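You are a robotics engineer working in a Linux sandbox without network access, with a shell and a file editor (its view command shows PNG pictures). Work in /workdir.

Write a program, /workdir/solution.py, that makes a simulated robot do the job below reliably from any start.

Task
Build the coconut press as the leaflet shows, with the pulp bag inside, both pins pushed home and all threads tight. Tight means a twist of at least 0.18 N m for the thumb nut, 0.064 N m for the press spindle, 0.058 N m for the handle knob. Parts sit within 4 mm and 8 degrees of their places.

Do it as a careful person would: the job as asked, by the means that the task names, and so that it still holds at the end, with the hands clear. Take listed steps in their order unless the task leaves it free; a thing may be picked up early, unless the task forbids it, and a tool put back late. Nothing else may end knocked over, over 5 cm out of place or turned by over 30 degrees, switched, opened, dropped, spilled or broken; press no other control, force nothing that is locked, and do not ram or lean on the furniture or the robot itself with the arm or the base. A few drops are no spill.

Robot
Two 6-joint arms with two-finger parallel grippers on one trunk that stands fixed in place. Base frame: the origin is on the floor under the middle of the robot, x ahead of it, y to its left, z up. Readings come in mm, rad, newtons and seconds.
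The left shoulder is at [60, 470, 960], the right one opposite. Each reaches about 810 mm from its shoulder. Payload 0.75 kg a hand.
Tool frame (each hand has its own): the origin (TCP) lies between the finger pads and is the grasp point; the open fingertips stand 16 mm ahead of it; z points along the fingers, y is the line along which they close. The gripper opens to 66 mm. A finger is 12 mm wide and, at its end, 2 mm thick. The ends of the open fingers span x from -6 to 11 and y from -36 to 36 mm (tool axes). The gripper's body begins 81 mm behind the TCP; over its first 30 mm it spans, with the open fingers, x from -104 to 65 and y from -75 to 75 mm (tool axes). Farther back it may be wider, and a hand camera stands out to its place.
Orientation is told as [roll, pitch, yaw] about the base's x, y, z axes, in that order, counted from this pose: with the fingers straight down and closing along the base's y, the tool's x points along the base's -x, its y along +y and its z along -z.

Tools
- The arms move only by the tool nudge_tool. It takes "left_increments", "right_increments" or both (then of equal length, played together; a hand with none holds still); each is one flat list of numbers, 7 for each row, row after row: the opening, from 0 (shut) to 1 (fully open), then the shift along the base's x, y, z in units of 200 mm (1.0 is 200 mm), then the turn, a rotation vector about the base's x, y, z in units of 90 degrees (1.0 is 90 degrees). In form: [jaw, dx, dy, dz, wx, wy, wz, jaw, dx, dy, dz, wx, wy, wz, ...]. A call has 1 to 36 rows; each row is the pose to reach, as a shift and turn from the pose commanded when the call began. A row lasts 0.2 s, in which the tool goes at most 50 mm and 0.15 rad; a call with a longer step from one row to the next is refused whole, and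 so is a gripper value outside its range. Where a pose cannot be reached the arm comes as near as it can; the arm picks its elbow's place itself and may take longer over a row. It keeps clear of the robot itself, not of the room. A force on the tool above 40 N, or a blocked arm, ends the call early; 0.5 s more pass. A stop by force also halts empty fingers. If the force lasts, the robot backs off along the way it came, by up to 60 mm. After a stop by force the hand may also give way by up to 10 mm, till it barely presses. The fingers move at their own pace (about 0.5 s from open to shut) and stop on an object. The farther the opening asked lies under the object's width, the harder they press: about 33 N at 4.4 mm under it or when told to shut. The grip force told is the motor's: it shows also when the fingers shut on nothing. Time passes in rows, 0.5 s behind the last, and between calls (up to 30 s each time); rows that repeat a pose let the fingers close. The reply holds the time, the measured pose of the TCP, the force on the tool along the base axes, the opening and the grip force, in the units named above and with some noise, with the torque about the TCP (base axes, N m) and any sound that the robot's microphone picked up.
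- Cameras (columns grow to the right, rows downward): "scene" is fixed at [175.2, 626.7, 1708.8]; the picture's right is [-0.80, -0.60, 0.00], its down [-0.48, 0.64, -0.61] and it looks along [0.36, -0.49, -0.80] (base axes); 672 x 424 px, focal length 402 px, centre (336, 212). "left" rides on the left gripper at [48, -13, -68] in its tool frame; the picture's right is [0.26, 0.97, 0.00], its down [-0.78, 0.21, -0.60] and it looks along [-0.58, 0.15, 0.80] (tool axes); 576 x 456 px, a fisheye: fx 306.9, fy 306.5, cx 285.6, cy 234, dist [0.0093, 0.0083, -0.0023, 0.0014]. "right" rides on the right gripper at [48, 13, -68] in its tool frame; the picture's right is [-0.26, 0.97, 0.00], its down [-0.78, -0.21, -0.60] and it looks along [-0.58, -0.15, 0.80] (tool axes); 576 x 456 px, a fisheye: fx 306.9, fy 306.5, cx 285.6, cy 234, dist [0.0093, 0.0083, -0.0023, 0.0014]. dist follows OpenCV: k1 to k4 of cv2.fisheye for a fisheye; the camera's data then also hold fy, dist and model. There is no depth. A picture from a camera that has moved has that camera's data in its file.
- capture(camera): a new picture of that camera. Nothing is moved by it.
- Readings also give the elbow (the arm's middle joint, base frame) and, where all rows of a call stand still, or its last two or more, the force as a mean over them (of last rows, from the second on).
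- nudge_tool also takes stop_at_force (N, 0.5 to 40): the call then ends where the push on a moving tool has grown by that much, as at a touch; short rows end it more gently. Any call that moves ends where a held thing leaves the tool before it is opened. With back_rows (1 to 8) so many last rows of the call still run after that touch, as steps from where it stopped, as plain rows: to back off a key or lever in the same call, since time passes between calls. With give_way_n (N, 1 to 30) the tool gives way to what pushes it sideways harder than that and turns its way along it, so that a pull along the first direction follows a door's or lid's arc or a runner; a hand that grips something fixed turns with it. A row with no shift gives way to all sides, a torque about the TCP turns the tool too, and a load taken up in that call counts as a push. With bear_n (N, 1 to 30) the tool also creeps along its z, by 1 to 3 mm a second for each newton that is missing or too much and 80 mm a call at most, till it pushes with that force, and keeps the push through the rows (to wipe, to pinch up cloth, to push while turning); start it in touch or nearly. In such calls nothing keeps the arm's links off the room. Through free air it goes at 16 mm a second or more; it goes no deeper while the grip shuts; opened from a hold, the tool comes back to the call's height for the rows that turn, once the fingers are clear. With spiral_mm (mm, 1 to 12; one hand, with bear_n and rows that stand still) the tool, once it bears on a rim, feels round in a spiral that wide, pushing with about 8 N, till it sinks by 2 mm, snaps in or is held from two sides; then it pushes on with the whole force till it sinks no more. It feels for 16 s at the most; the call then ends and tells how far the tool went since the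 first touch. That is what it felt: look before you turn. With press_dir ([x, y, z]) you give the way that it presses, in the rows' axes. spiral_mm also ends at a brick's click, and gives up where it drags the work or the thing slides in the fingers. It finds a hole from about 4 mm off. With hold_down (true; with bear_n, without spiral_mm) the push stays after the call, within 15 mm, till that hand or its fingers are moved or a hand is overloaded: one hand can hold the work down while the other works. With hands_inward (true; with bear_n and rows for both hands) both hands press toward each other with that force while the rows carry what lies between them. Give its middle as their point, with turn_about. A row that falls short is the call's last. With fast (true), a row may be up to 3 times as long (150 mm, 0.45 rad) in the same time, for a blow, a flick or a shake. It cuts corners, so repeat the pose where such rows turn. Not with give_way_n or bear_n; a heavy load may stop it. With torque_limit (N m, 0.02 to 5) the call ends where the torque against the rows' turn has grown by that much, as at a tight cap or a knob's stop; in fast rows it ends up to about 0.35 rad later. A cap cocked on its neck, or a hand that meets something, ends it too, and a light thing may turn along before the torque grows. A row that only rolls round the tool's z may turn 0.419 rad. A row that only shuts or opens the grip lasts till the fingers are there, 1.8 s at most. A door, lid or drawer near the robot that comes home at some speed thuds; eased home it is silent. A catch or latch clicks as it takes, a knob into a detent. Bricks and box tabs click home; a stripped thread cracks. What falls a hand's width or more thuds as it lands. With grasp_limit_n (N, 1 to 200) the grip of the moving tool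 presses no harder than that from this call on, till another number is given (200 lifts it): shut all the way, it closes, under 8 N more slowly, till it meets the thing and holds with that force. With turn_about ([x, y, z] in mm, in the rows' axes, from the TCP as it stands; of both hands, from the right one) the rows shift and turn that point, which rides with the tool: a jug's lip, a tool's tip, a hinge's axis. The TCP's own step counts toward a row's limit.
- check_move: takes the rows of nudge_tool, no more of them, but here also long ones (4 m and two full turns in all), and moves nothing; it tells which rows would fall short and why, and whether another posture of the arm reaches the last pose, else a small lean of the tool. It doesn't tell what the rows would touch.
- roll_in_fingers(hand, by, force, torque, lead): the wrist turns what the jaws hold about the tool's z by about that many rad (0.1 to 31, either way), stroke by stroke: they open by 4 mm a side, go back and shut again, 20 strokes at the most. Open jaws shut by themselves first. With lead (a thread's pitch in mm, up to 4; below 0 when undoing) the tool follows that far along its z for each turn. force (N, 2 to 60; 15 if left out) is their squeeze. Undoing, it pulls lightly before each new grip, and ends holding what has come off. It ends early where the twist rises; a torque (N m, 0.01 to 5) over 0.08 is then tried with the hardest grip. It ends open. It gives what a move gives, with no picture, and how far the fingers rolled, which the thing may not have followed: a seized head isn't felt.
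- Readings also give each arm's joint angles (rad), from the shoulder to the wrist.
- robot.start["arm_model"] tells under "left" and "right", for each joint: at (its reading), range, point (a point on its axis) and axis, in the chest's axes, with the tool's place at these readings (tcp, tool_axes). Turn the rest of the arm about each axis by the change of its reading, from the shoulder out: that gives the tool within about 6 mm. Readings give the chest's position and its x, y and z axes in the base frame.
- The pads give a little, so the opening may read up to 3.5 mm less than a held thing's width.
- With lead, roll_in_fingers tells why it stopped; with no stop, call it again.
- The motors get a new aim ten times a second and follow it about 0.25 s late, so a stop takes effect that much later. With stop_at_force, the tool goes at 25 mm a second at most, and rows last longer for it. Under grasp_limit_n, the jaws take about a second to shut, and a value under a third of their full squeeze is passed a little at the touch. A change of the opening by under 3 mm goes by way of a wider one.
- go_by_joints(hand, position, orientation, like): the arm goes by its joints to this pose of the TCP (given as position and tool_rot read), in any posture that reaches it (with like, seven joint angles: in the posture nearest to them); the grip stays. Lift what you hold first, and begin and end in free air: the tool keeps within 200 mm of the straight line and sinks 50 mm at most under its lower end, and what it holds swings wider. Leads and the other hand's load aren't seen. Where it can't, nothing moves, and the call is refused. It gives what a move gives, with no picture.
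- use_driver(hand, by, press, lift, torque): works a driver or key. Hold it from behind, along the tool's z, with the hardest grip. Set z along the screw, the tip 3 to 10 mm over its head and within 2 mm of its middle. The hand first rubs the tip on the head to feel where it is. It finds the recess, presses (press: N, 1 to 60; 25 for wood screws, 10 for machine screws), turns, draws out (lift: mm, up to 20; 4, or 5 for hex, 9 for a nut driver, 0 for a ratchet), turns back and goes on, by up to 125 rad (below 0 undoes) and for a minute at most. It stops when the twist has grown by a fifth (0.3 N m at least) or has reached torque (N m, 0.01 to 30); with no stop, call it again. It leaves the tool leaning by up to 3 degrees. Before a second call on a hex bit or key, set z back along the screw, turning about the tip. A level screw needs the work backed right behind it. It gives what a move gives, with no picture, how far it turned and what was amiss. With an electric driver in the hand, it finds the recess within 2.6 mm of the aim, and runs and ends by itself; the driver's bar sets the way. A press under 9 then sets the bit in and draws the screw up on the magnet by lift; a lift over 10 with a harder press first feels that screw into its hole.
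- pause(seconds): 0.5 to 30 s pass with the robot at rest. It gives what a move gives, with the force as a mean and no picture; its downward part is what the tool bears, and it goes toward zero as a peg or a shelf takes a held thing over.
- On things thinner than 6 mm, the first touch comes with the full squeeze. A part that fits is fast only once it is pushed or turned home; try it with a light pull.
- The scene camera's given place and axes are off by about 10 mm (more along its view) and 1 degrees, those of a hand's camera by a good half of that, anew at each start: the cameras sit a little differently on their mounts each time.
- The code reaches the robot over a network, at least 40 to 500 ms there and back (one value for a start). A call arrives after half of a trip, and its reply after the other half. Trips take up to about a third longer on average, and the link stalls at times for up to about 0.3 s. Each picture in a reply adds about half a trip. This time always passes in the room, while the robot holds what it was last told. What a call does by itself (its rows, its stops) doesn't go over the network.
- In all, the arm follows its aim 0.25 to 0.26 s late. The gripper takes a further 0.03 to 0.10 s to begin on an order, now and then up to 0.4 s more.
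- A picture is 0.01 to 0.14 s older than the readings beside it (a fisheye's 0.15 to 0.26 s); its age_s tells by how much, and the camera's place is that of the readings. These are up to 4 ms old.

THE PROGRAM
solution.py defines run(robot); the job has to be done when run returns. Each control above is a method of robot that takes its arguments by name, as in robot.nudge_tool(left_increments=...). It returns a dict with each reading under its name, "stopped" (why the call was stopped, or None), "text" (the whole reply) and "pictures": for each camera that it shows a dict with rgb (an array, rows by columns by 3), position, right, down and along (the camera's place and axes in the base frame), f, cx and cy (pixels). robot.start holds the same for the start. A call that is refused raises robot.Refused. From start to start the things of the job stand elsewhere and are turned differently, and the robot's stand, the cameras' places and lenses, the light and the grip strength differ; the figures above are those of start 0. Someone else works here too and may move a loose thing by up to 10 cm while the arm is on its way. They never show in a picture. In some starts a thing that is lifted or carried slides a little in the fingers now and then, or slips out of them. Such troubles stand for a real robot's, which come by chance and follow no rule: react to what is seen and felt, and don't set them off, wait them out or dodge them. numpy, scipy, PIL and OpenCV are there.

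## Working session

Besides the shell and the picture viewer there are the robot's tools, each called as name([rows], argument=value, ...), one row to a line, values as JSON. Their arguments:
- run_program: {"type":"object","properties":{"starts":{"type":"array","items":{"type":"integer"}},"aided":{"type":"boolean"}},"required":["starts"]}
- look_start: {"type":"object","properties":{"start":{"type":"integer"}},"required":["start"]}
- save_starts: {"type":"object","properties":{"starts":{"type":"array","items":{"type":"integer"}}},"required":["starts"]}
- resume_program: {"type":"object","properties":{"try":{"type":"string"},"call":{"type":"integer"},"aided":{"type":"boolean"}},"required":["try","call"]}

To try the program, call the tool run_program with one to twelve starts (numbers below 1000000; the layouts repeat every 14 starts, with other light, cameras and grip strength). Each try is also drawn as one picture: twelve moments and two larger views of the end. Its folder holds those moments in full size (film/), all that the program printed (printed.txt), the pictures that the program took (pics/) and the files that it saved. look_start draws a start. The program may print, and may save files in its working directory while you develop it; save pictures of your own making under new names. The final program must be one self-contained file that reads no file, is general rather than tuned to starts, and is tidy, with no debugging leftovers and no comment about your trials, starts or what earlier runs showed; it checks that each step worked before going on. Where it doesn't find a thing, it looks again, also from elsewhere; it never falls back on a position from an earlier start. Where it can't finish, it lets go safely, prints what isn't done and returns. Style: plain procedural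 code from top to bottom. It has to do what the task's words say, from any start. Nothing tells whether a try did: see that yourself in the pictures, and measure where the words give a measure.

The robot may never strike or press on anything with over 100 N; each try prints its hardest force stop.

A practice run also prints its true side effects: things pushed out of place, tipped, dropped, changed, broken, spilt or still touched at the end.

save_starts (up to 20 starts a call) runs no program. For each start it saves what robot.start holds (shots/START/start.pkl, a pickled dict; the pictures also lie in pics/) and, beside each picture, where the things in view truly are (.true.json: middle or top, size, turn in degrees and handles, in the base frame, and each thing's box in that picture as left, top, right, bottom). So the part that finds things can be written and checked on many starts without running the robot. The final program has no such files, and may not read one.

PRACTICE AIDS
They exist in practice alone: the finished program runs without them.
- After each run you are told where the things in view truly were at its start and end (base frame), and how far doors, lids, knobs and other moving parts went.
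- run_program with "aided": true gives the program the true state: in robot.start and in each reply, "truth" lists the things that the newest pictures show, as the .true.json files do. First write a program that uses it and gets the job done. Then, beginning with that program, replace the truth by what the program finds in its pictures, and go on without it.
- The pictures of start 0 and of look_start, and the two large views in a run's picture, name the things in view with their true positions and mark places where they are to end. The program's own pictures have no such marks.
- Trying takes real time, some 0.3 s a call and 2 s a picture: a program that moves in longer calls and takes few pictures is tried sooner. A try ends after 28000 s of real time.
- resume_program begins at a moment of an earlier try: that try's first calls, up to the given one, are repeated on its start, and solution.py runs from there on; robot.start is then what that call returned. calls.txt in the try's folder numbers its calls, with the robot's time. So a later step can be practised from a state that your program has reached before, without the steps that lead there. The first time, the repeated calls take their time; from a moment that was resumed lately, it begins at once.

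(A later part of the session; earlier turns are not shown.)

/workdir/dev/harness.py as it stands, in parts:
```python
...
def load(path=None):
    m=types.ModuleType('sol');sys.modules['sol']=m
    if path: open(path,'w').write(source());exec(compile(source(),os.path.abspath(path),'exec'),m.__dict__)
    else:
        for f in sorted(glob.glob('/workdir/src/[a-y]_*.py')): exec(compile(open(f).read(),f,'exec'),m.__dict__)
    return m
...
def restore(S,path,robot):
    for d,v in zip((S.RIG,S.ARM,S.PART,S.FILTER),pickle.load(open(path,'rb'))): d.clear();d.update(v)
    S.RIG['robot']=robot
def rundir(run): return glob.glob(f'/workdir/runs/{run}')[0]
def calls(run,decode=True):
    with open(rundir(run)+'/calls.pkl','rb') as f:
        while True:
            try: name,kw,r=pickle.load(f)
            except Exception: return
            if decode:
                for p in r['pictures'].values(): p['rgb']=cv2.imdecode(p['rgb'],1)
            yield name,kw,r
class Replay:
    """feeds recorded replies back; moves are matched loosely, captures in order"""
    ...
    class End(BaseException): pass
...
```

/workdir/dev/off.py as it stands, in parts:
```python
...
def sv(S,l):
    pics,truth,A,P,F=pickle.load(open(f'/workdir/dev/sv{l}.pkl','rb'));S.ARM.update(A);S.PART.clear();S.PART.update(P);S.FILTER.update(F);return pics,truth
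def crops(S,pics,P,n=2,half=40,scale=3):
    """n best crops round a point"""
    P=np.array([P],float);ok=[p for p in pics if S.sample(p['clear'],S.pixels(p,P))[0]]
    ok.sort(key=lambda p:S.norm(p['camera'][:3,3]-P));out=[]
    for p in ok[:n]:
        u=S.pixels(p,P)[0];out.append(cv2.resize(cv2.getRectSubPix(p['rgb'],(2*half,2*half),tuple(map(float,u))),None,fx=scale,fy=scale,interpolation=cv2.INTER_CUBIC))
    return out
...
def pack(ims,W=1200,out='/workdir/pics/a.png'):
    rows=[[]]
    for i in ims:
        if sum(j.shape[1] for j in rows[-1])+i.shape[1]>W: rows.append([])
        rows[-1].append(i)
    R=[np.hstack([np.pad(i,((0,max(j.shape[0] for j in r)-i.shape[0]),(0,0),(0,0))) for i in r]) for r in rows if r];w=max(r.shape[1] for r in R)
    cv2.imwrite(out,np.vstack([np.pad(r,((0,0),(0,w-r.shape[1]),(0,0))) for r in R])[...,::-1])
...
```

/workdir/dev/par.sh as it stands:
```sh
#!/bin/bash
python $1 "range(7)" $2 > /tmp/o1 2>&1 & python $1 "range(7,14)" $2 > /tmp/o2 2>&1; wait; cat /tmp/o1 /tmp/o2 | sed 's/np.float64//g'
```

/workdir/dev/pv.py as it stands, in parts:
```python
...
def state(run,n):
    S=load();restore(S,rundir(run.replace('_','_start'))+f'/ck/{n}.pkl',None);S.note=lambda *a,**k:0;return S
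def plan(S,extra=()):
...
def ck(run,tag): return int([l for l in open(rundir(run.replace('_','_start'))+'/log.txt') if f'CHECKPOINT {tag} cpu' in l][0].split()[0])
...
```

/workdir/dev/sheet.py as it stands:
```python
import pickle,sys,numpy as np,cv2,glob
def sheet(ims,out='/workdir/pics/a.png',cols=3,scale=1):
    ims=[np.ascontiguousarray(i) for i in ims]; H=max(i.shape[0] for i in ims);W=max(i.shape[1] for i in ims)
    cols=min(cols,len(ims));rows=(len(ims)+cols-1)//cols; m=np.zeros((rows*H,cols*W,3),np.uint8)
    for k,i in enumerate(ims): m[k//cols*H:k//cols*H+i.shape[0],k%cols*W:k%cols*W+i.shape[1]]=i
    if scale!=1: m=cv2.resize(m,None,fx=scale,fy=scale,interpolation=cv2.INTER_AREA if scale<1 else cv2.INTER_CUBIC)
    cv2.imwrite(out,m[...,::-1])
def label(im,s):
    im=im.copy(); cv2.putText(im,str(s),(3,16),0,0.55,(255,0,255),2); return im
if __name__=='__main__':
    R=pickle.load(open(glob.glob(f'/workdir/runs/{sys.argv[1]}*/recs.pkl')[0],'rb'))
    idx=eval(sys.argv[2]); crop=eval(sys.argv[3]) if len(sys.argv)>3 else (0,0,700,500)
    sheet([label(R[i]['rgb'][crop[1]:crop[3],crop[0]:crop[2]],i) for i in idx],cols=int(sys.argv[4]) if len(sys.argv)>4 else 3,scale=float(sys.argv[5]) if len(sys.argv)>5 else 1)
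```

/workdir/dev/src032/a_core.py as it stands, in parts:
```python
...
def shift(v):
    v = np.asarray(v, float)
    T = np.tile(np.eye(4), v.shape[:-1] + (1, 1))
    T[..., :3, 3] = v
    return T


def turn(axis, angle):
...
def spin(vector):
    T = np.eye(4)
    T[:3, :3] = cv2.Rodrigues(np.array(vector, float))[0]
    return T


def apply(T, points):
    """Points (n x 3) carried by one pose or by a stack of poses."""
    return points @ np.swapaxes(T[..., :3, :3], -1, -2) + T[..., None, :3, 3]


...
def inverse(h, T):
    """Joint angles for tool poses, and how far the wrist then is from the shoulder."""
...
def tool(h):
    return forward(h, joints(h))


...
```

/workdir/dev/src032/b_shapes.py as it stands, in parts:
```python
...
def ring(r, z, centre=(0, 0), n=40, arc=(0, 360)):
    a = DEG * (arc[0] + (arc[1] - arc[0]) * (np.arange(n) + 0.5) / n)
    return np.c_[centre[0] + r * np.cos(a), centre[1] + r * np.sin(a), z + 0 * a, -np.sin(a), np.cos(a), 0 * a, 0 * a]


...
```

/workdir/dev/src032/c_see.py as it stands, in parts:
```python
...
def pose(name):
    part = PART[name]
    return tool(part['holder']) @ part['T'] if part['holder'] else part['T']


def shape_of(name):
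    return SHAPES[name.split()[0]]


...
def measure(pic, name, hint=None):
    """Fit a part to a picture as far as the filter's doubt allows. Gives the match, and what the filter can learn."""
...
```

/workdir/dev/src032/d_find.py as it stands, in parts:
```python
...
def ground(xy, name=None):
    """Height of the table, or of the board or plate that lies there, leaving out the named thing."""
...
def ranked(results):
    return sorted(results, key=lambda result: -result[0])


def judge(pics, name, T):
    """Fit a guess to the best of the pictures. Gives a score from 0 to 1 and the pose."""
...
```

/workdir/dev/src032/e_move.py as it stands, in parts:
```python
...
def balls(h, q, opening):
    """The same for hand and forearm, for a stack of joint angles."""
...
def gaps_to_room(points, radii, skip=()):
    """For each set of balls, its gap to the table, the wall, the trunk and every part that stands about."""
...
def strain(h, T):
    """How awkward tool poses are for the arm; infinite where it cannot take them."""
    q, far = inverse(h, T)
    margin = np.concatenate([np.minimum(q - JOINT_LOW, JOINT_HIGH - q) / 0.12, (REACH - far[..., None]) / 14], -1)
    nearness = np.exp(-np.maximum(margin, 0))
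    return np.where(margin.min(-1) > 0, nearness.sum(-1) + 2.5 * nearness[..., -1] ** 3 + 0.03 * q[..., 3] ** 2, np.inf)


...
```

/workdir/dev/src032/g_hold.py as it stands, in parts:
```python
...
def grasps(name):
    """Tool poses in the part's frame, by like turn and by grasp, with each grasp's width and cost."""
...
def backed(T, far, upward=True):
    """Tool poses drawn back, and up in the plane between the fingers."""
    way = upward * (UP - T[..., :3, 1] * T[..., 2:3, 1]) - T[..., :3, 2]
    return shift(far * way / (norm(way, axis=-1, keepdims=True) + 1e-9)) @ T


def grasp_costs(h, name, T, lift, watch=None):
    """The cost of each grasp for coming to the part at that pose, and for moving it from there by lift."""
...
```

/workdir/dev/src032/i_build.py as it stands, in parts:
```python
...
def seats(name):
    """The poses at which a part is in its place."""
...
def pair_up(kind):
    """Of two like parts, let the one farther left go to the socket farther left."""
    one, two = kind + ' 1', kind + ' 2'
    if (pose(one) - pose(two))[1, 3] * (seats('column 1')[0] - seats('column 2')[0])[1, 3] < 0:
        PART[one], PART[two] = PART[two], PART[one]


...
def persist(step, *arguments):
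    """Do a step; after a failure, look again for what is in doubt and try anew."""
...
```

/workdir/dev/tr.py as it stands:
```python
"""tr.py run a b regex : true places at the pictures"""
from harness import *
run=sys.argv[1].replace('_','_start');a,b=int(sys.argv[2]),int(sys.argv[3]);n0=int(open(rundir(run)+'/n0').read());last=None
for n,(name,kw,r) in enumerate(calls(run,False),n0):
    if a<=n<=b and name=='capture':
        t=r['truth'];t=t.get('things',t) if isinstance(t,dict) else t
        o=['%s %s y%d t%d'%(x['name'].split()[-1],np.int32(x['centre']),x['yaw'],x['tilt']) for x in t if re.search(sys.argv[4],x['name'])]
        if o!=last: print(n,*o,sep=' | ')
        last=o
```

View /workdir/pics/a.png

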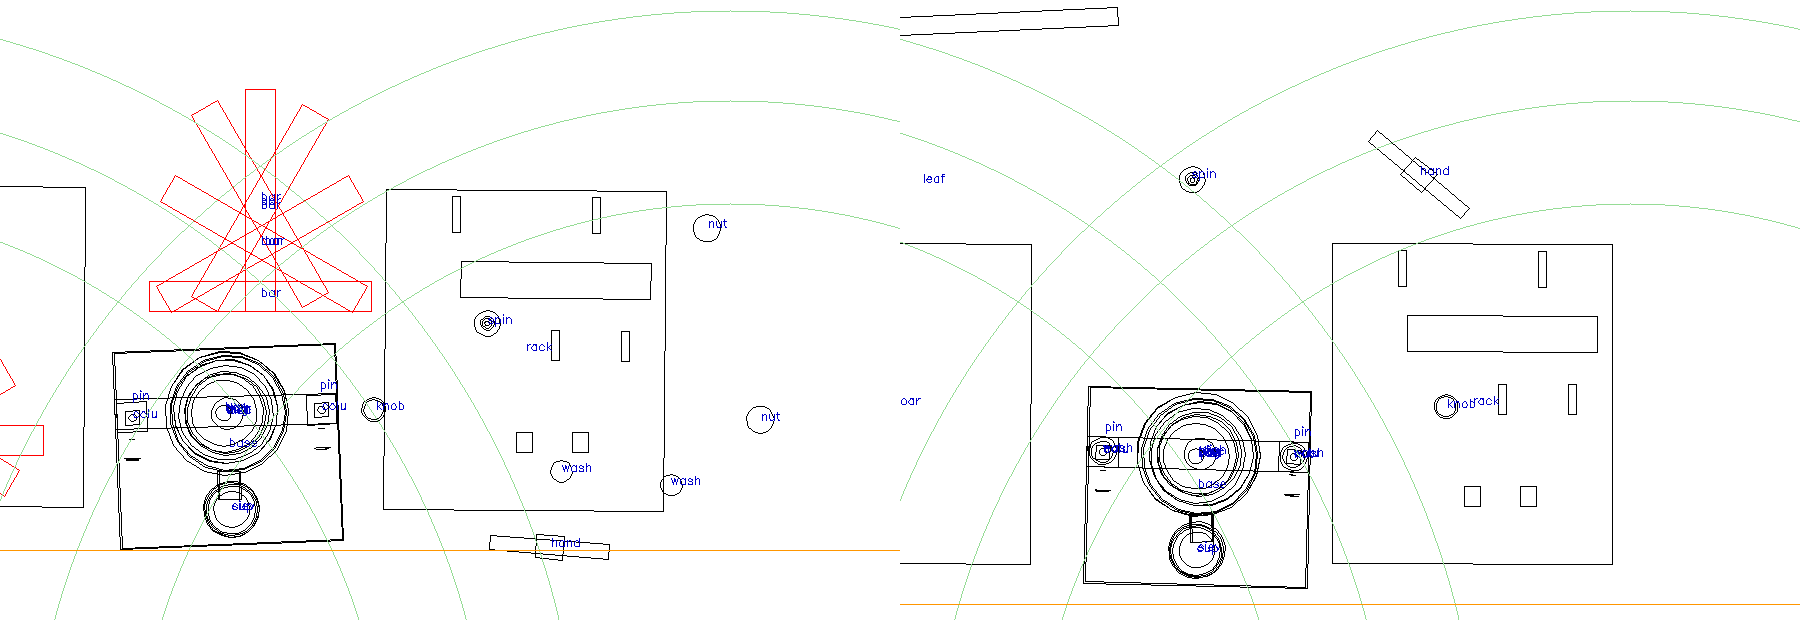

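```bash
cd /workdir/dev; python - <<'E'
from pv import *
np.set_printoptions(precision=1)
S=state('032_68',1065);n='spindle';print(S.pose(n).round(3)*1,S.pose(n)[:3,2]*100)
P,W,own=S.grasps(n)
names=['table','wall','trunk']+[k for k,p in S.PART.items() if not p['lost']]
for h in S.HANDS:
    c=S.grasp_costs(h,n,S.pose(n),45*S.UP);print(h,'pick',c.min(), np.isfinite(c).sum())
    d=S.grasp_costs(h,n,S.seats(n)[0],42*S.UP).min(0);print('place',np.arange(-130,131,5)[np.isfinite(d[:53])])
    T=(S.pose(n)@P[:,:106]).reshape(-1,4,4);ok=np.isfinite(S.strain(h,T))&np.isfinite(S.strain(h,S.shift(45*S.UP)@T))
    T=T[ok];q,far=S.inverse(h,T)
    g=np.min([S.gaps_to_room(*S.balls(h,S.inverse(h,S.backed(T,b))[0],38)) for b in (0,12,45)],axis=0)
    for i in np.argsort(-g.min(0))[:8]: print('  ',int(np.arccos(-T[i,2,2])/S.DEG),T[i,2,0].round(1),far[i].round(),q[i],S.strain(h,S.backed(T[i],45)).round(1),[(names[k],int(g[k,i])) for k in np.argsort(g[:,i])[:3]])
E
```

```text
[[  1.   -0.   -0.  682.2]
 [ -0.    1.   -0.  -31.8]
 [  0.    0.    1.  741. ]
 [  0.    0.    0.    1. ]] [ -2.9  -0.9 100. ]
left pick inf 0
place [-95 -90 -85 -80 -75 -70 -65 -60 -55 -50 -45 -40 -35 -30 -25 -20  20  25  30  35  40  45  50  55  60  65  70  75  80  85  90  95 100 105 110]
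right pick inf 0
place [-100  -95  -90  -85  -80  -75  -70  -65  -60  -55  -50  -45  -40  -35  -30  -25  -20  -15  -10   -5    5   10   15   20   25   30   35   40   45   50   55   60   65   70   75   80   85   90   95  100  105  110]
   71 -0.9 573.0 [ 0.6  1.2  0.9  2.2  0.3 -2.3] inf [('spindle', 6), ('table', 22), ('leaflet', 30)]
   61 -0.9 583.0 [ 0.6  1.2  0.7  1.   0.2 -1.1] inf [('spindle', 5), ('rack', 30), ('column 2', 30)]
   56 0.8 586.0 [ 0.6  1.2  0.7 -0.4  0.3 -2.7] inf [('spindle', 5), ('bar', 7), ('nut 2', 7)]
```

```bash
cd /workdir/dev; python - <<'E'
from harness import *
r=next(calls('032_start68',False))[2]
m=r['arm_model']['right']
print([(j['range']) for j in m['joints']] if 'joints' in m else m)
E
./L 032_53 1679 1860 | grep -v "trim\|TEXT\|saw base\|saw bar" | cut -c1-130 | head -120
```

```text
{'at': [0.31957, 0.15237, 0.0, 1.5797, 0.00175, 1.42017, 0.3187], 'range': [[-3.05433, 3.05433], [-1.81514, 1.22173], [0.0, 0.0], [0.03491, 3.10669], [-3.05433, 3.05433], [-1.8326, 2.19911], [-3.05433, 3.05433]], 'point': [[60.0, -470.0, -48.1], [60.0, -470.0, 0.0], [60.0, -470.0, 0.0], [159.1, -437.2, 287.5], [346.5, -375.2, 255.4], [440.2, -344.2, 239.3], [439.1, -344.4, 134.6]], 'axis': [[0.0, 0.0, 1.0], [-0.3142, 0.9494, 0.0], [0.0, 0.0, 0.0], [-0.3142, 0.9494, 0.0], [0.9371, 0.3101, -0.1605], [-0.3139, 0.9495, 0.0018], [-0.0107, -0.0017, -0.9999]], 'slides': [False, False, False, False, False, False, False], 'tcp': [438.1, -344.5, 39.6], 'tool_axes': [[-1.0, 0.0003, 0.0099], [0.0003, 1.0, -0.0017], [-0.0099, -0.0017, -1.0]]}
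1679 saw handle 0.74 chi 1 [0.1 -0.6 -0.9] [-0.6 0.3 -0.3]
1679 PLACED handle 0.84 -1.27 0.81
1679 CHECKPOINT knob cpu 157.18
1679 grasp knob [('left', inf, 70), ('right', 4.3, 40)]
1679 PLAN knob 4.32 pick
1683 saw knob 0.69 chi 1 [1.7 -1. 1.4] [0.7 -1.4 0.1]
1683 saw knob 0.83 chi 1 [2.1 -0.9 2.] [0.7 -2.3 0.1]
1686 saw knob 0.70 chi 0 [0.4 -0. 0.8] [-0.8 -1. -0.1]
1686 saw knob 0.66 chi 1 [0.7 -0. 1.1] [-1.1 -1.5 -0.]
1694 grip knob 23.20 24 [-0.7 -0. 0.2]
1696 saw knob 0.48 chi 2 [-1. -0. 0.1] [0.1 -0. 0.]
1696 saw knob 0.67 chi 1 [-1.5 0.1 0.7] [-0. 0.2 -0.]
1696 saw knob 0.46 chi 4 [-8.6 0.1 1.9] [-0.5 3.4 -0.2]
1698 saw knob 0.55 chi 0 [-0. -0. 0.2] [0.1 -0.1 -0.]
1698 saw knob 0.43 chi 1 [-0.2 -1.2 -0.1] [-1.4 0.2 -0.]
1698 saw knob 0.58 chi 1 [-0.5 -2. 3.3] [-2. 0.7 -0.]
1698 saw knob 0.68 chi 0 [0. 0. 0.2] [-0.7 0.1 -0.]
1698 saw handle 0.60 chi 2 [1. -1.2 0.] [-0. 0.4 -0.4]
1698 saw handle 0.73 chi 1 [-0.1 -2.6 -0.9] [-0.1 0.8 -0.2]
1700 saw knob 0.72 chi 0 [-0. -0.1 0.1] [-0.3 0.1 0.]
1700 saw handle 0.69 chi 1 [-0.3 -0.7 -0.1] [0.4 0.1 0.1]
1702 saw knob 0.75 chi 0 [0. -0. -0.] [-0.2 0. -0.]
1702 saw handle 0.77 chi 0 [0.1 0. -0.] [0.1 0. -0.]
1708 lined [0.4 0.3 -0.2 0.1 -0.3 -0.2]
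1709 slide [-1.8 -0.3 5.5] 0.81
1710 wiggled [-0.1 -0.6 4.3]
1711 slide [-1.6 -1. 4.3] -2.69
1713 saw knob 0.75 chi 0 [0. -0.1 -0.] [-0.2 -0. -0.]
1713 saw knob 0.75 chi 0 [0.1 -0. -0.2] [-0.5 -0. -0.]
1715 wiggled [-0.1 -0.7 4.1]
1716 slide [-0.7 -0.8 3.9] -2.93
1717 wiggled [0.3 -0.9 4.]
1718 slide [-0.8 -0.9 4.1] -3.04
1719 wiggled [0.2 -0.9 5.6]
1720 slide [-0.1 -0.5 4.1] -1.43
1721 FAILED the knob does not go in
1724 saw knob 0.40 chi 0 [0. 0. 0.1] [-0. 0.1 -0.]
1724 saw knob 0.70 chi 1 [-0.3 -1.1 0.1] [-0.2 0. 0.]
1724 saw knob 0.65 chi 1 [0. -0.7 -2.1] [-4.2 1. -0.]
1724 saw knob 0.77 chi 0 [-0. -0.1 0.1] [-0. -0. 0.]
1724 saw handle 0.69 chi 0 [-0. -0.7 -0.1] [0.1 -0. -0.1]
1724 saw handle 0.69 chi 0 [-0. -0.8 -0.1] [0.2 -0.1 -0.1]
1728 saw knob 0.22 chi 0 [-0. -0.1 -0.1] [0. -0. -0.]
1728 saw spindle 0.41 chi 2 [-0.2 -1.2 0.4] [0.2 0. -0.1]
1728 saw spindle 0.81 chi 3 [0.4 -3.5 0.2] [0.6 0.4 -0.1]
1728 saw handle 0.73 chi 5 [0.5 0.1 1.8] [0.3 -0.1 -0.1]
1730 saw knob 0.29 chi 0 [-0.2 0.3 -0.4] [-0.1 -0. 0.]
1730 saw spindle 0.51 chi 0 [-1. 0.3 0.1] [-0. -0.1 0.]
1730 saw spindle 0.54 chi 0 [-1.4 0.2 0.1] [-0.1 -0.6 0.]
1730 saw handle 0.73 chi 4 [-1.4 1. -0.3] [-0. 0.1 0.1]
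1732 saw knob 0.32 chi 0 [-0.1 0.2 -0.2] [-0. -0. 0.]
1732 saw spindle 0.65 chi 0 [-0.1 0. -0.] [0. 0.1 0.]
1732 saw handle 0.73 chi 0 [-0.1 0.2 -0.] [0. 0.1 -0.1]
1739 lined [-0.1 -0.1 -1.6 -0.2 0.1 0.7]
1740 saw knob 0.27 chi 1 [-0.2 0.4 -0.5] [-0.2 0. 0.]
1740 saw spindle 0.95 chi 0 [0. -0.2 0.] [0. 0.1 -0.]
1740 saw handle 0.53 chi 0 [0.1 -0.1 0.] [-0. 0. 0.1]
1746 lined [-0.5 -0.1 -0.4 0.1 0.1 -0.3]
1747 slide [-1.6 -0.5 5.] 0.63
1748 slide [-2.3 -0.1 4.5] -2.02
1749 wiggled [-0.1 -0.3 4.6]
1750 slide [-0.8 -0.1 4.5] -2.35
1752 saw knob 0.63 chi 0 [-0. -0.1 -0.1] [-0.2 0. 0.]
1752 saw knob 0.75 chi 0 [-0.1 -0.2 -0.1] [-0.5 0.2 0.]
1754 wiggled [-0.3 -0. 4.3]
1755 slide [-2. -0.7 4.] -2.70
1756 wiggled [0.3 0.4 4.4]
1757 slide [-0.7 0. 4.3] -2.58
1758 wiggled [-0.2 -0.3 4.7]
1759 slide [-1.3 -0.3 4.3] -2.35
1760 FAILED the knob does not go in
1765 saw knob 0.80 chi 0 [-0. 0.1 0.1] [0.1 0.1 -0.]
1765 saw knob 0.70 chi 0 [0. 0.1 0.] [0. 0.1 -0.]
1765 saw knob 0.78 chi 0 [-0. 0.1 -0.] [-0. 0.3 -0.]
1765 saw knob 0.78 chi 0 [-0. 0. 0.] [0. 0.1 -0.]
1765 saw handle 0.70 chi 1 [0.8 0.8 0.1] [0. 0.2 -0.7]
1765 saw handle 0.67 chi 0 [0.8 0.9 0.2] [0. 0.9 -0.7]
1768 saw knob 0.35 chi 0 [0. 0.1 -0.2] [-0.1 -0. 0.]
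1768 saw spindle 0.46 chi 2 [0.2 0.9 0.2] [-0.2 0.2 0.]
1768 saw spindle 0.89 chi 2 [1.5 2.1 0.6] [-0.3 0. -0.]
1768 saw handle 0.74 chi 2 [0.5 0.4 0.5] [0.2 -0.1 -0.1]
1770 saw knob 0.34 chi 0 [-0. 0. -0.1] [-0.1 -0.1 0.]
1770 saw spindle 0.62 chi 0 [-0. 0.2 0.] [-0.1 -0.2 -0.]
1770 saw spindle 0.81 chi 0 [-0.4 0.7 -0.1] [-0.2 0.2 0.]
1770 saw handle 0.61 chi 0 [-0.4 0.2 0.] [-0.1 -0.1 -0.1]
1770 saw handle 0.75 chi 0 [-0.5 0.8 -0.2] [-0.2 0.4 0.7]
1772 saw knob 0.45 chi 0 [-0.1 0. 0.] [-0.2 -0.1 0.]
1772 saw spindle 0.81 chi 0 [-0.2 0. 0.] [0.1 0.2 -0.]
1772 saw handle 0.73 chi 0 [0. 0.1 -0.] [-0. 0.2 0.]
1776 lined [-0. -0.3 -0.5 0.1 0.2 -0.]
1777 saw knob 0.34 chi 0 [-0.1 -0.1 0.1] [-0.1 -0.1 0.]
1777 saw spindle 0.76 chi 0 [-0.1 0. -0.] [0.1 0.2 -0.]
1777 saw handle 0.76 chi 0 [0.2 0. 0.] [-0.1 -0. -0.]
1777 lined [-0.2 -0.3 -0.5 0.1 0.2 -0.]
1778 slide [-2.1 -1.1 5.1] 0.54
1779 wiggled [-2. -1.3 6.9]
1780 slide [-2.4 -0.4 5.6] -0.08
1782 saw knob 0.75 chi 0 [-0. 0. 0.] [0.1 0. -0.]
1782 saw knob 0.75 chi 0 [-0. -0.1 0.2] [0.2 0. -0.]
1784 wiggled [-0.7 -1.6 4.4]
1785 slide [-0.7 -1.5 4.3] -2.55
1786 wiggled [-0.8 -1.4 4.6]
1787 slide [-1.9 -1.3 4.] -2.45
1788 wiggled [-1.3 -1.1 6.5]
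1789 slide [-0.8 -0.1 5.] -0.50
1790 FAILED the knob does not go in
1794 saw knob 0.70 chi 0 [0. 0.1 -0.] [0.1 -0.1 0.]
1794 saw knob 0.69 chi 0 [0.1 0.2 -0.2] [-0.3 0.1 0.]
1794 saw knob 0.72 chi 0 [0. 0.1 1.2] [-2. 0.3 -0.]
1794 saw knob 0.72 chi 0 [0. 0. -0.] [0.1 -0. 0.]
1794 saw handle 0.60 chi 3 [0.8 -1.7 -1.] [-0.5 0.5 0.3]
1794 saw handle 0.64 chi 1 [0.1 -3. -0.7] [1. 0.9 0.4]
1797 saw knob 0.34 chi 0 [0. -0. 0.3] [-0.1 0. -0.]
1797 saw spindle 0.77 chi 7 [-0.8 -2.7 0.4] [0.7 -0. -0.3]
1797 saw handle 0.92 chi 2 [0.2 0.4 1.1] [1. -0.3 -0.2]
1799 saw knob 0.21 chi 0 [-0.3 0.2 -0.2] [0.1 -0.2 -0.]
1799 saw spindle 0.65 chi 0 [-0.4 0.2 -0.] [-0. -0. -0.]
1799 saw spindle 0.82 chi 0 [-0.2 0.5 -0.1] [-0.4 -0.5 -0.]
1799 saw handle 0.84 chi 2 [-1.3 0.3 -0.1] [0. -0. 0.]
1801 saw knob 0.31 chi 0 [-0.2 0.1 -0.2] [-0. -0.1 -0.]
```

```bash
cd /workdir/dev; python v.py 032_53:1683,1686,1696,1702,1728,1732,1845,1850,1856 z=2 r=235 w=400 h=360; ./L 032_53 1826 1860 | grep -v "trim\|TEXT\|saw base\|saw bar" | cut -c1-130 | tail -32
```

```text
1834 saw knob 0.29 chi 0 [0. 0.2 0.1] [0.1 -0.1 0.]
1834 saw spindle 0.77 chi 1 [0.1 0.2 1.2] [0. 0.1 -0.1]
1834 saw handle 0.82 chi 3 [0.2 0.5 1.] [0.2 -0. -0.]
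1836 saw knob 0.31 chi 0 [0. 0.2 -0.5] [-0.1 -0. -0.]
1836 saw spindle 0.75 chi 0 [-0.1 0.2 -0.] [-0.1 -0.1 0.]
1836 saw handle 0.87 chi 2 [-1.1 0.2 0.] [0.1 0. 0.1]
1838 saw knob 0.32 chi 1 [0.1 0.3 -0.6] [-0.3 -0. -0.]
1838 saw spindle 0.77 chi 0 [0.1 -0. 0.] [-0. -0.1 0.]
1838 saw handle 0.84 chi 0 [0. 0.1 -0.] [-0. 0. -0.1]
1838 lined [0.4 0.2 0.4 0.1 0.1 -0.2]
1839 saw knob 0.29 chi 0 [-0.1 0.3 -0.5] [-0.2 -0. -0.]
1839 saw spindle 0.68 chi 0 [0. 0. -0.] [-0. 0. -0.]
1839 saw handle 0.84 chi 0 [-0. 0. -0.] [0. 0. -0.]
1839 lined [0.4 0.1 0.4 0.1 0.1 -0.2]
1840 slide [-1.4 -0.9 4.] 1.37
1841 slide [-2.1 -0.9 3.7] -2.98
1842 wiggled [-0.9 -0.7 4.]
1843 slide [-1.4 -0.5 3.9] -2.96
1845 saw knob 0.66 chi 0 [-0. -0.1 0.] [-0.1 0.1 0.]
1845 SWIVEL knob 0.78
1845 saw knob 0.76 chi 0 [-0.1 -0. 0.2] [0.7 -0.1 -0.]
1848 wiggled [-1.1 -2.6 1.7]
1849 slide [-0.7 -2.3 1.7] -4
1850 started [-2.3 -2.7 1.6] 2 1.65
1855 saw knob 0.66 chi 2 [1.7 -1.6 -0.3] [0.8 -0. 0.]
1855 saw knob 0.80 chi 1 [1.7 -2.3 -1.4] [2.9 0.2 0.]
1856 saw knob 0.62 chi 0 [0.2 -0.5 -0.8] [-0.5 0.2 -0.]
1856 saw knob 0.80 chi 1 [0.6 -0.4 -1.4] [-5.3 -0.1 -0.]
1856 PLACED knob 0.59 4.89 2.30
1856 CHECKPOINT screw knob cpu 166.78
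1856 STROKE left 35.00 120.00
1860 saw knob 0.88 chi 1 [0.9 -0.5 0.5] [0.1 2.4 0.5]
```

View /workdir/pics/a.png

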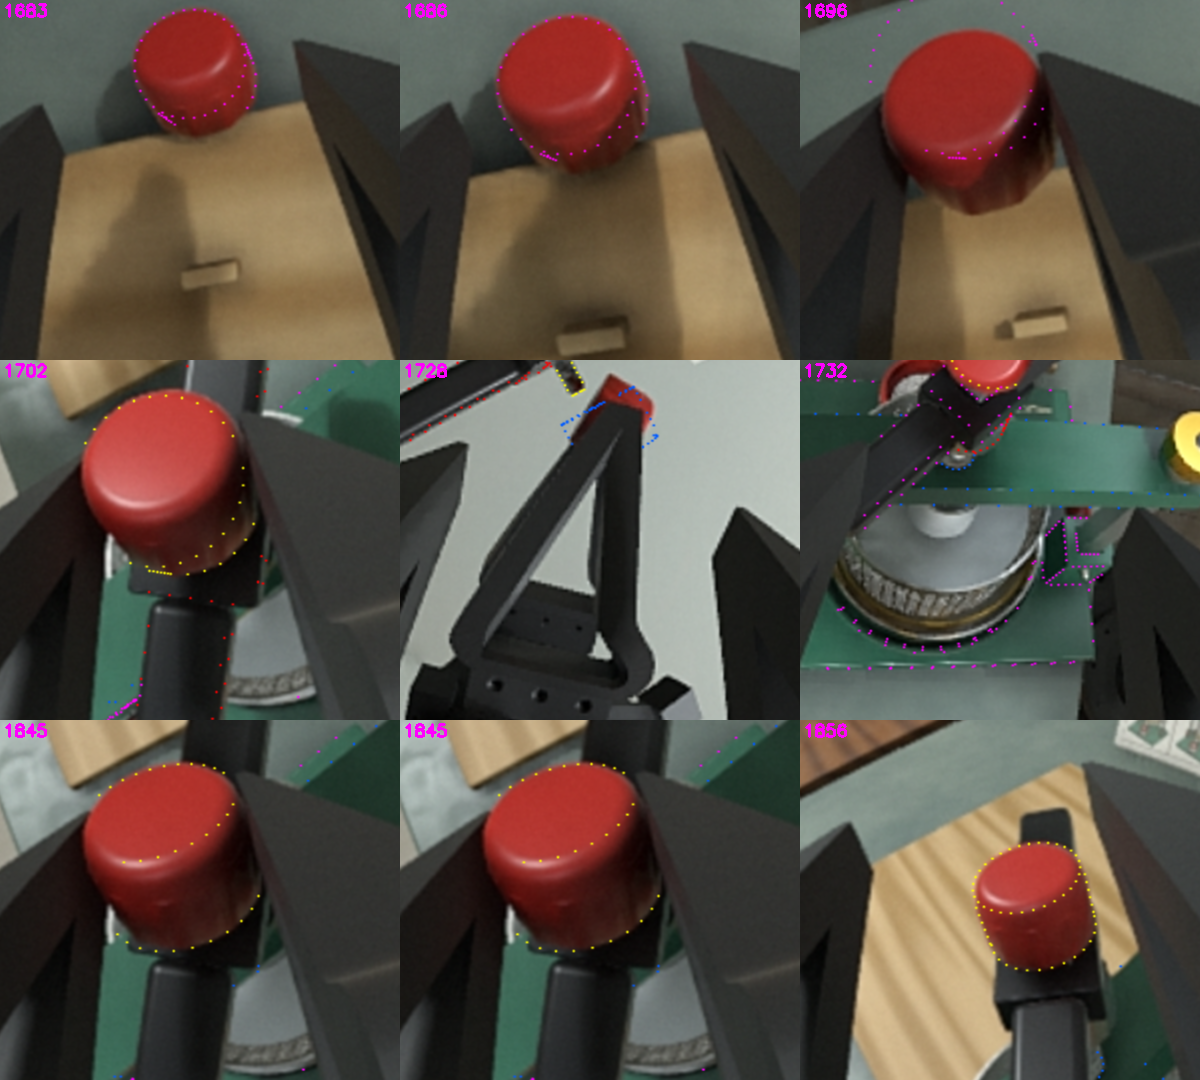

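```bash
cd /workdir/dev; cat > /tmp/s4.py <<'E'
import sys;sys.path.insert(0,'/workdir/dev')
from off import *
S=load();S.note=lambda *a,**k:0;ims=[]
for l in eval(sys.argv[1]):
    pics,truth=sv(S,l);P,F,_=pickle.load(open(f'/workdir/dev/st{l}.pkl','rb'));S.PART.update(P);S.FILTER.update(F)
    for p in pics: p['other arm']=(np.zeros((1,1,3)),np.ones(1))
    o=[]
    for n in ('knob','nut 1','nut 2','washer 1','washer 2'):
        T=S.pose(n);m=S.shape_of(n)['paint'].mean(0);s0,T=S.judge(pics,n,T)
        tipped=[T@S.shift(m)@S.spin(a*w)@S.shift(-m) for w in S.ring(1,0,n=6)[:,:3] for a in (.4,)]
        s1,U=S.ranked([S.judge(pics,n,t) for t in tipped])[0]
        g=S.ground(S.apply(T,S.ring(S.shape_of(n)['solids'][0,4]+3,0)[:,:3])[:,:2])
        o.append('%s%s %.2f/%d>%.2f/%d'%(n[0],'E' if np.ptp(g) else '',s0,np.arccos(T[2,2])/S.DEG,s1,np.arccos(U[2,2])/S.DEG))
        if l==11 and n=='knob':
            print(T[:3,3],U[:3,3],U[:3,2]);ims+=crops(S,pics,T[:3,3]+(0,0,7),8,25,5);pack(ims)
    print(l,*o,sep=' | ')
E
bash par.sh /tmp/s4.py
```

```text
0 | k 0.49/0>0.60/30 | nE 0.63/2>0.65/4 | n 0.61/0>0.79/2 | w 0.89/3>0.89/4 | w 0.67/4>0.67/5
1 | kE 0.73/21>0.76/35 | n 0.84/1>0.88/4 | n 0.67/5>0.70/6 | w 0.76/1>0.78/12 | wE 0.40/5>0.51/31
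2 | k 0.72/8>0.73/17 | n 0.68/1>0.68/1 | n 0.66/8>0.66/7 | w 0.36/9>0.41/47 | wE 0.30/6>0.34/24
3 | k 0.66/1>0.68/19 | nE 0.85/1>0.86/1 | n 0.81/1>0.84/2 | w 0.72/6>0.73/11 | wE 0.69/1>0.71/2
4 | k 0.68/0>0.73/11 | n 0.72/2>0.70/5 | n 0.62/1>0.63/2 | w 0.80/6>0.81/5 | w 0.59/3>0.59/7
5 | kE 0.66/4>0.67/7 | n 0.61/3>0.64/3 | n 0.56/4>0.61/19 | w 0.66/7>0.69/5 | w 0.54/11>0.58/21
6 | kE 0.69/25>0.67/24 | n 0.67/2>0.68/2 | n 0.59/2>0.64/2 | w 0.57/2>0.59/6 | w 0.52/1>0.54/3
7 | k 0.68/4>0.77/18 | n 0.70/2>0.72/5 | nE 0.71/3>0.72/3 | w 0.58/4>0.59/5 | w 0.54/2>0.49/11
8 | k 0.69/5>0.74/4 | n 0.85/0>0.82/2 | nE 0.83/19>0.83/17 | w 0.85/7>0.86/1 | wE 0.84/2>0.83/3
9 | k 0.68/5>0.71/6 | nE 0.80/2>0.81/3 | n 0.74/3>0.74/0 | w 0.88/2>0.88/2 | wE 0.72/3>0.72/3
10 | k 0.64/7>0.73/11 | n 0.77/1>0.78/2 | nE 0.79/21>0.80/25 | w 0.78/5>0.79/8 | w 0.75/2>0.83/4
[ 396.6 -311.6  745.1] [ 398.  -313.7  746.9] [-0.5  0.1  0.8]
11 | kE 0.69/19>0.76/33 | n 0.74/7>0.73/8 | n 0.70/1>0.69/1 | w 0.74/3>0.74/4 | w 0.64/2>0.65/1
12 | k 0.74/7>0.74/10 | nE 0.79/2>0.78/13 | n 0.73/4>0.78/2 | w 0.65/2>0.67/6 | w 0.64/3>0.66/7
13 | k 0.74/1>0.77/6 | n 0.80/0>0.83/2 | n 0.63/0>0.64/1 | w 0.73/3>0.73/6 | wE 0.24/4>0.24/25
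```

View /workdir/pics/a.png

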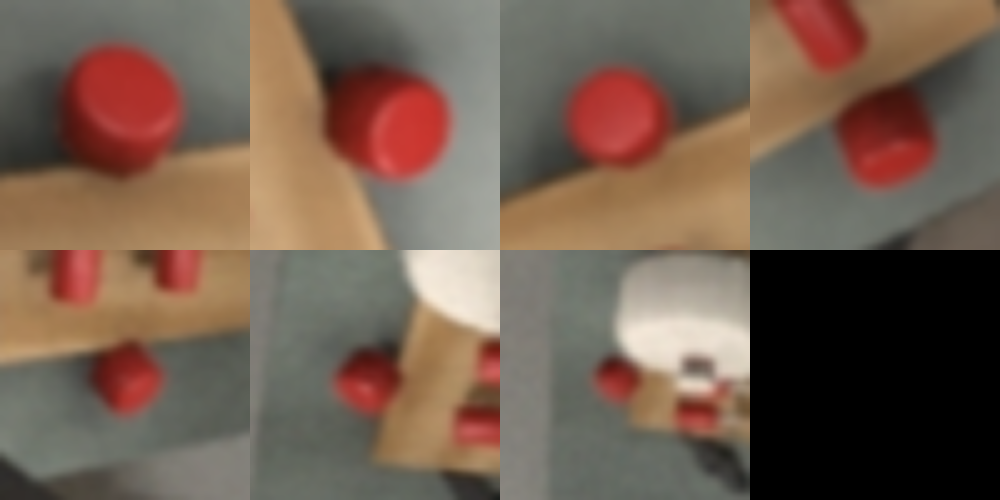

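```bash
cd /workdir/dev; cat > rp.py <<'E'
"""replay a step of a recorded try with that try's own source"""
from off import *
from pv import ck
def replay(run,tag,quiet=True):
    d=rundir(run.replace('_','_start'));S=types.ModuleType('sol');sys.modules['sol']=S;exec(compile(open(d+'/sol.py').read(),d+'/sol.py','exec'),S.__dict__)
    n=ck(run,tag);R=Replay(run.replace('_','_start'),S,n);restore(S,d+f'/ck/{n}.pkl',R)
    if quiet: S.note=lambda *a,**k:0
    return S,R
def step(S,R,name):
    try:
        if name[-1]=='1': S.pair_up(name[:-2])
        S.persist(S.build_in,name)
    except (R.End,S.Failed) as e: print('end',e)
E
cat > /tmp/s5.py <<'E'
import sys;sys.path.insert(0,'/workdir/dev')
from rp import *
for arg in sys.argv[1:]:
    run,name,last=arg.split(':');S,R=replay(run,name);old=S.look
    def look(pic,n,*a):
        r=old(pic,n,*a);h=S.PART[n]['holder'];tl=S.tool(h);U=S.PART[n]['T'];o=[]
        A=np.kron(np.eye(2),tl[:3,:3]);cov=A@np.diag([2,.6 if pic['hand']==h else 1.5,2,.02,.12,.02])**2@A.T
        for a in range(90,271,30):
            T,_,m=S.fit([pic],n,tl@S.shift(S.at(U,7.5*S.UP))@S.turn(1,a*S.DEG)@S.shift(-7.5*S.UP),cov);V=S.inv(tl)@T;o.append('%d:%d'%(np.arctan2(V[0,2],V[2,2])/S.DEG%360,100*m))
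        print(R.n,'own ' if pic['hand']==h else 'side',int(np.arctan2(U[0,2],U[2,2])/S.DEG%360),S.at(U,7.5*S.UP),'%d'%(100*S.measure(pic,n)[0]),'|',*o)
        if R.n>int(last): raise R.End()
        return r
    def stop(*a): raise R.End()
    S.look=look;S.screw=stop;step(S,R,name)
E
python /tmp/s5.py 032_53:knob:1775 032_69:"nut 1":1030 > /tmp/o1 & python /tmp/s5.py 032_50:knob:9999 032_65:knob:9999 032_69:knob:9999 > /tmp/o2; wait; cat /tmp/o1 /tmp/o2
```

```text
1698 own  137 [2.3 0.1 8.8] 67 | 97:42 113:77 147:75 178:52 207:55 232:43 280:51
1700 own  137 [2.3 0.1 8.7] 71 | 96:37 113:69 143:61 179:57 208:67 231:38 280:49
1702 own  137 [2.3 0.1 8.7] 66 | 95:33 114:65 143:62 178:55 206:65 232:47 280:43
1724 own  136 [1.5 0.1 7.9] 73 | 96:62 114:62 147:59 175:57 205:59 233:66 278:53
1728 side 136 [1.5 0.1 7.9] 32 | 102:89 106:80 153:15 181:31 211:28 242:27 274:41
1730 side 136 [1.5 0.1 7.9] 26 | 91:80 104:82 144:37 180:42 209:52 242:34 271:62
1732 side 136 [1.5 0.1 7.9] 30 | 90:74 106:80 143:37 177:51 212:41 240:37 272:59
1740 side 136 [1.5 0.1 7.9] 26 | 86:75 104:82 143:49 177:55 213:31 238:37 272:63
1765 own  135 [1.4 0.1 7.9] 74 | 95:55 109:79 147:60 175:39 205:56 234:50 278:53
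1768 side 135 [1.4 0.1 7.9] 36 | 92:57 114:62 147:26 178:53 212:32 244:42 275:49
1770 side 135 [1.4 0.1 7.9] 34 | 92:78 110:63 147:55 179:64 205:53 246:61 271:76
1772 side 135 [1.4 0.1 7.9] 44 | 92:74 111:71 144:58 179:54 208:63 248:52 272:66
1777 side 135 [1.4 0.1 7.9] 45 | 89:80 111:67 142:57 180:50 207:49 247:53 272:77
end 
976 own  210 [ 4.4  0.  12.1] 77 | 94:37 131:35 154:53 190:45 210:78 236:32 272:40
978 own  211 [ 4.5  0.  11.9] 72 | 94:38 131:40 152:35 190:42 211:77 235:36 272:34
980 own  210 [ 4.5  0.  11.9] 80 | 95:37 130:42 153:34 187:43 210:79 235:35 271:33
999 own  211 [ 4.3  0.1 11.8] 75 | 94:38 126:50 153:35 192:47 211:79 236:39 272:39
1003 side 211 [ 4.3  0.1 11.8] 26 | 89:43 116:43 151:31 180:38 212:28 234:34 270:0
1005 side 211 [ 3.8 -0.2 12.5] 64 | 95:41 122:27 148:37 186:44 202:54 232:40 267:38
1007 side 211 [ 3.7 -0.4 12.4] 69 | 91:30 122:29 149:30 185:47 202:45 244:47 266:43
1008 side 211 [ 3.5 -0.7 12.4] 71 | 90:28 122:32 149:37 184:44 201:43 244:42 266:43
end 
1628 own  199 [ 3.5 -0.2 11. ] 87 | 95:57 115:71 147:68 185:67 203:68 242:45 273:50
1630 own  198 [ 3.4 -0.2 11.1] 87 | 94:64 116:77 152:58 185:73 203:68 243:47 272:53
1632 own  198 [ 3.4 -0.3 11.2] 82 | 94:67 115:71 150:58 185:62 203:67 246:42 274:61
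end 
1448 own  213 [ 5.  -0.2 10.2] 84 | 92:69 117:61 146:77 174:67 212:83 228:46 272:63
1450 own  214 [ 5.1 -0.2 10.5] 79 | 92:66 116:59 145:77 173:63 214:79 243:53 278:51
1452 own  214 [ 5.2 -0.2 10.5] 84 | 92:57 117:64 146:71 182:47 214:87 244:59 275:42
end 
1466 own  160 [ 2.1  0.1 13.5] 78 | 88:49 125:52 152:52 176:61 209:33 242:57 269:52
1468 own  160 [ 2.1  0.1 13.5] 77 | 88:58 126:52 151:73 177:56 211:43 242:49 267:39
1470 own  160 [ 2.1  0.1 13.4] 81 | 91:54 130:68 151:55 177:60 209:44 243:35 268:46
end 
```

```bash
cd /workdir/dev; cat > /tmp/s6.py <<'E'
import sys;sys.path.insert(0,'/workdir/dev')
from off import *
S=load();S.note=lambda *a,**k:0;ims=[]
for l,n in ((0,'knob'),(1,'knob'),(7,'knob'),(1,'washer 2'),(10,'nut 2'),(1,'washer 1')):
    pics,truth=sv(S,l);P,F,_=pickle.load(open(f'/workdir/dev/st{l}.pkl','rb'));S.PART.update(P);S.FILTER.update(F)
    c=crops(S,pics,S.pose(n)[:3,3]+(0,0,7),8,25,3);ims+=c+[0*c[0]]*(8-len(c))
pack(ims)
E
python /tmp/s6.py; python tr.py 032_57 80 826 "washer"
```

```text
81 | washer [ 373 -406  750] y-167 t47 | washer [ 387 -299  753] y-89 t0
85
131 | washer [ 373 -406  750] y-167 t47
161
166 | washer [ 373 -406  750] y-167 t47 | washer [ 387 -299  753] y-89 t0
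185
191 | washer [ 373 -406  750] y-167 t47 | washer [ 387 -299  753] y-89 t0
193 | washer [ 387 -299  753] y-89 t0
197
216 | washer [ 373 -406  750] y-167 t47 | washer [ 387 -299  753] y-89 t0
299 | washer [ 387 -299  753] y-89 t0
302 | washer [ 373 -406  750] y-167 t47 | washer [ 387 -299  753] y-89 t0
339 | washer [ 373 -407  750] y-168 t50 | washer [ 387 -300  753] y-88 t0
344 | washer [ 387 -300  753] y-88 t0
346 | washer [ 373 -407  750] y-168 t50 | washer [ 387 -300  753] y-88 t0
382 | washer [ 373 -404  743] y-162 t0 | washer [ 384 -297  788] y-90 t7
386 | washer [ 373 -404  743] y-162 t1 | washer [ 383 -298  757] y-89 t1
389
391 | washer [ 383 -298  757] y-89 t1
418
529 | washer [ 383 -298  757] y-89 t1
542
584 | washer [ 383 -298  757] y-89 t1
644
653 | washer [ 383 -298  757] y-89 t1
704 | washer [ 380 -297  757] y-90 t1
706 | washer [ 373 -404  743] y-162 t1 | washer [ 380 -297  757] y-90 t1
709 | washer [ 380 -297  757] y-90 t1
711 | washer [ 373 -404  743] y-162 t1 | washer [ 380 -297  757] y-90 t1
714 | washer [ 380 -297  757] y-90 t1
781
784 | washer [ 380 -297  757] y-90 t1
```

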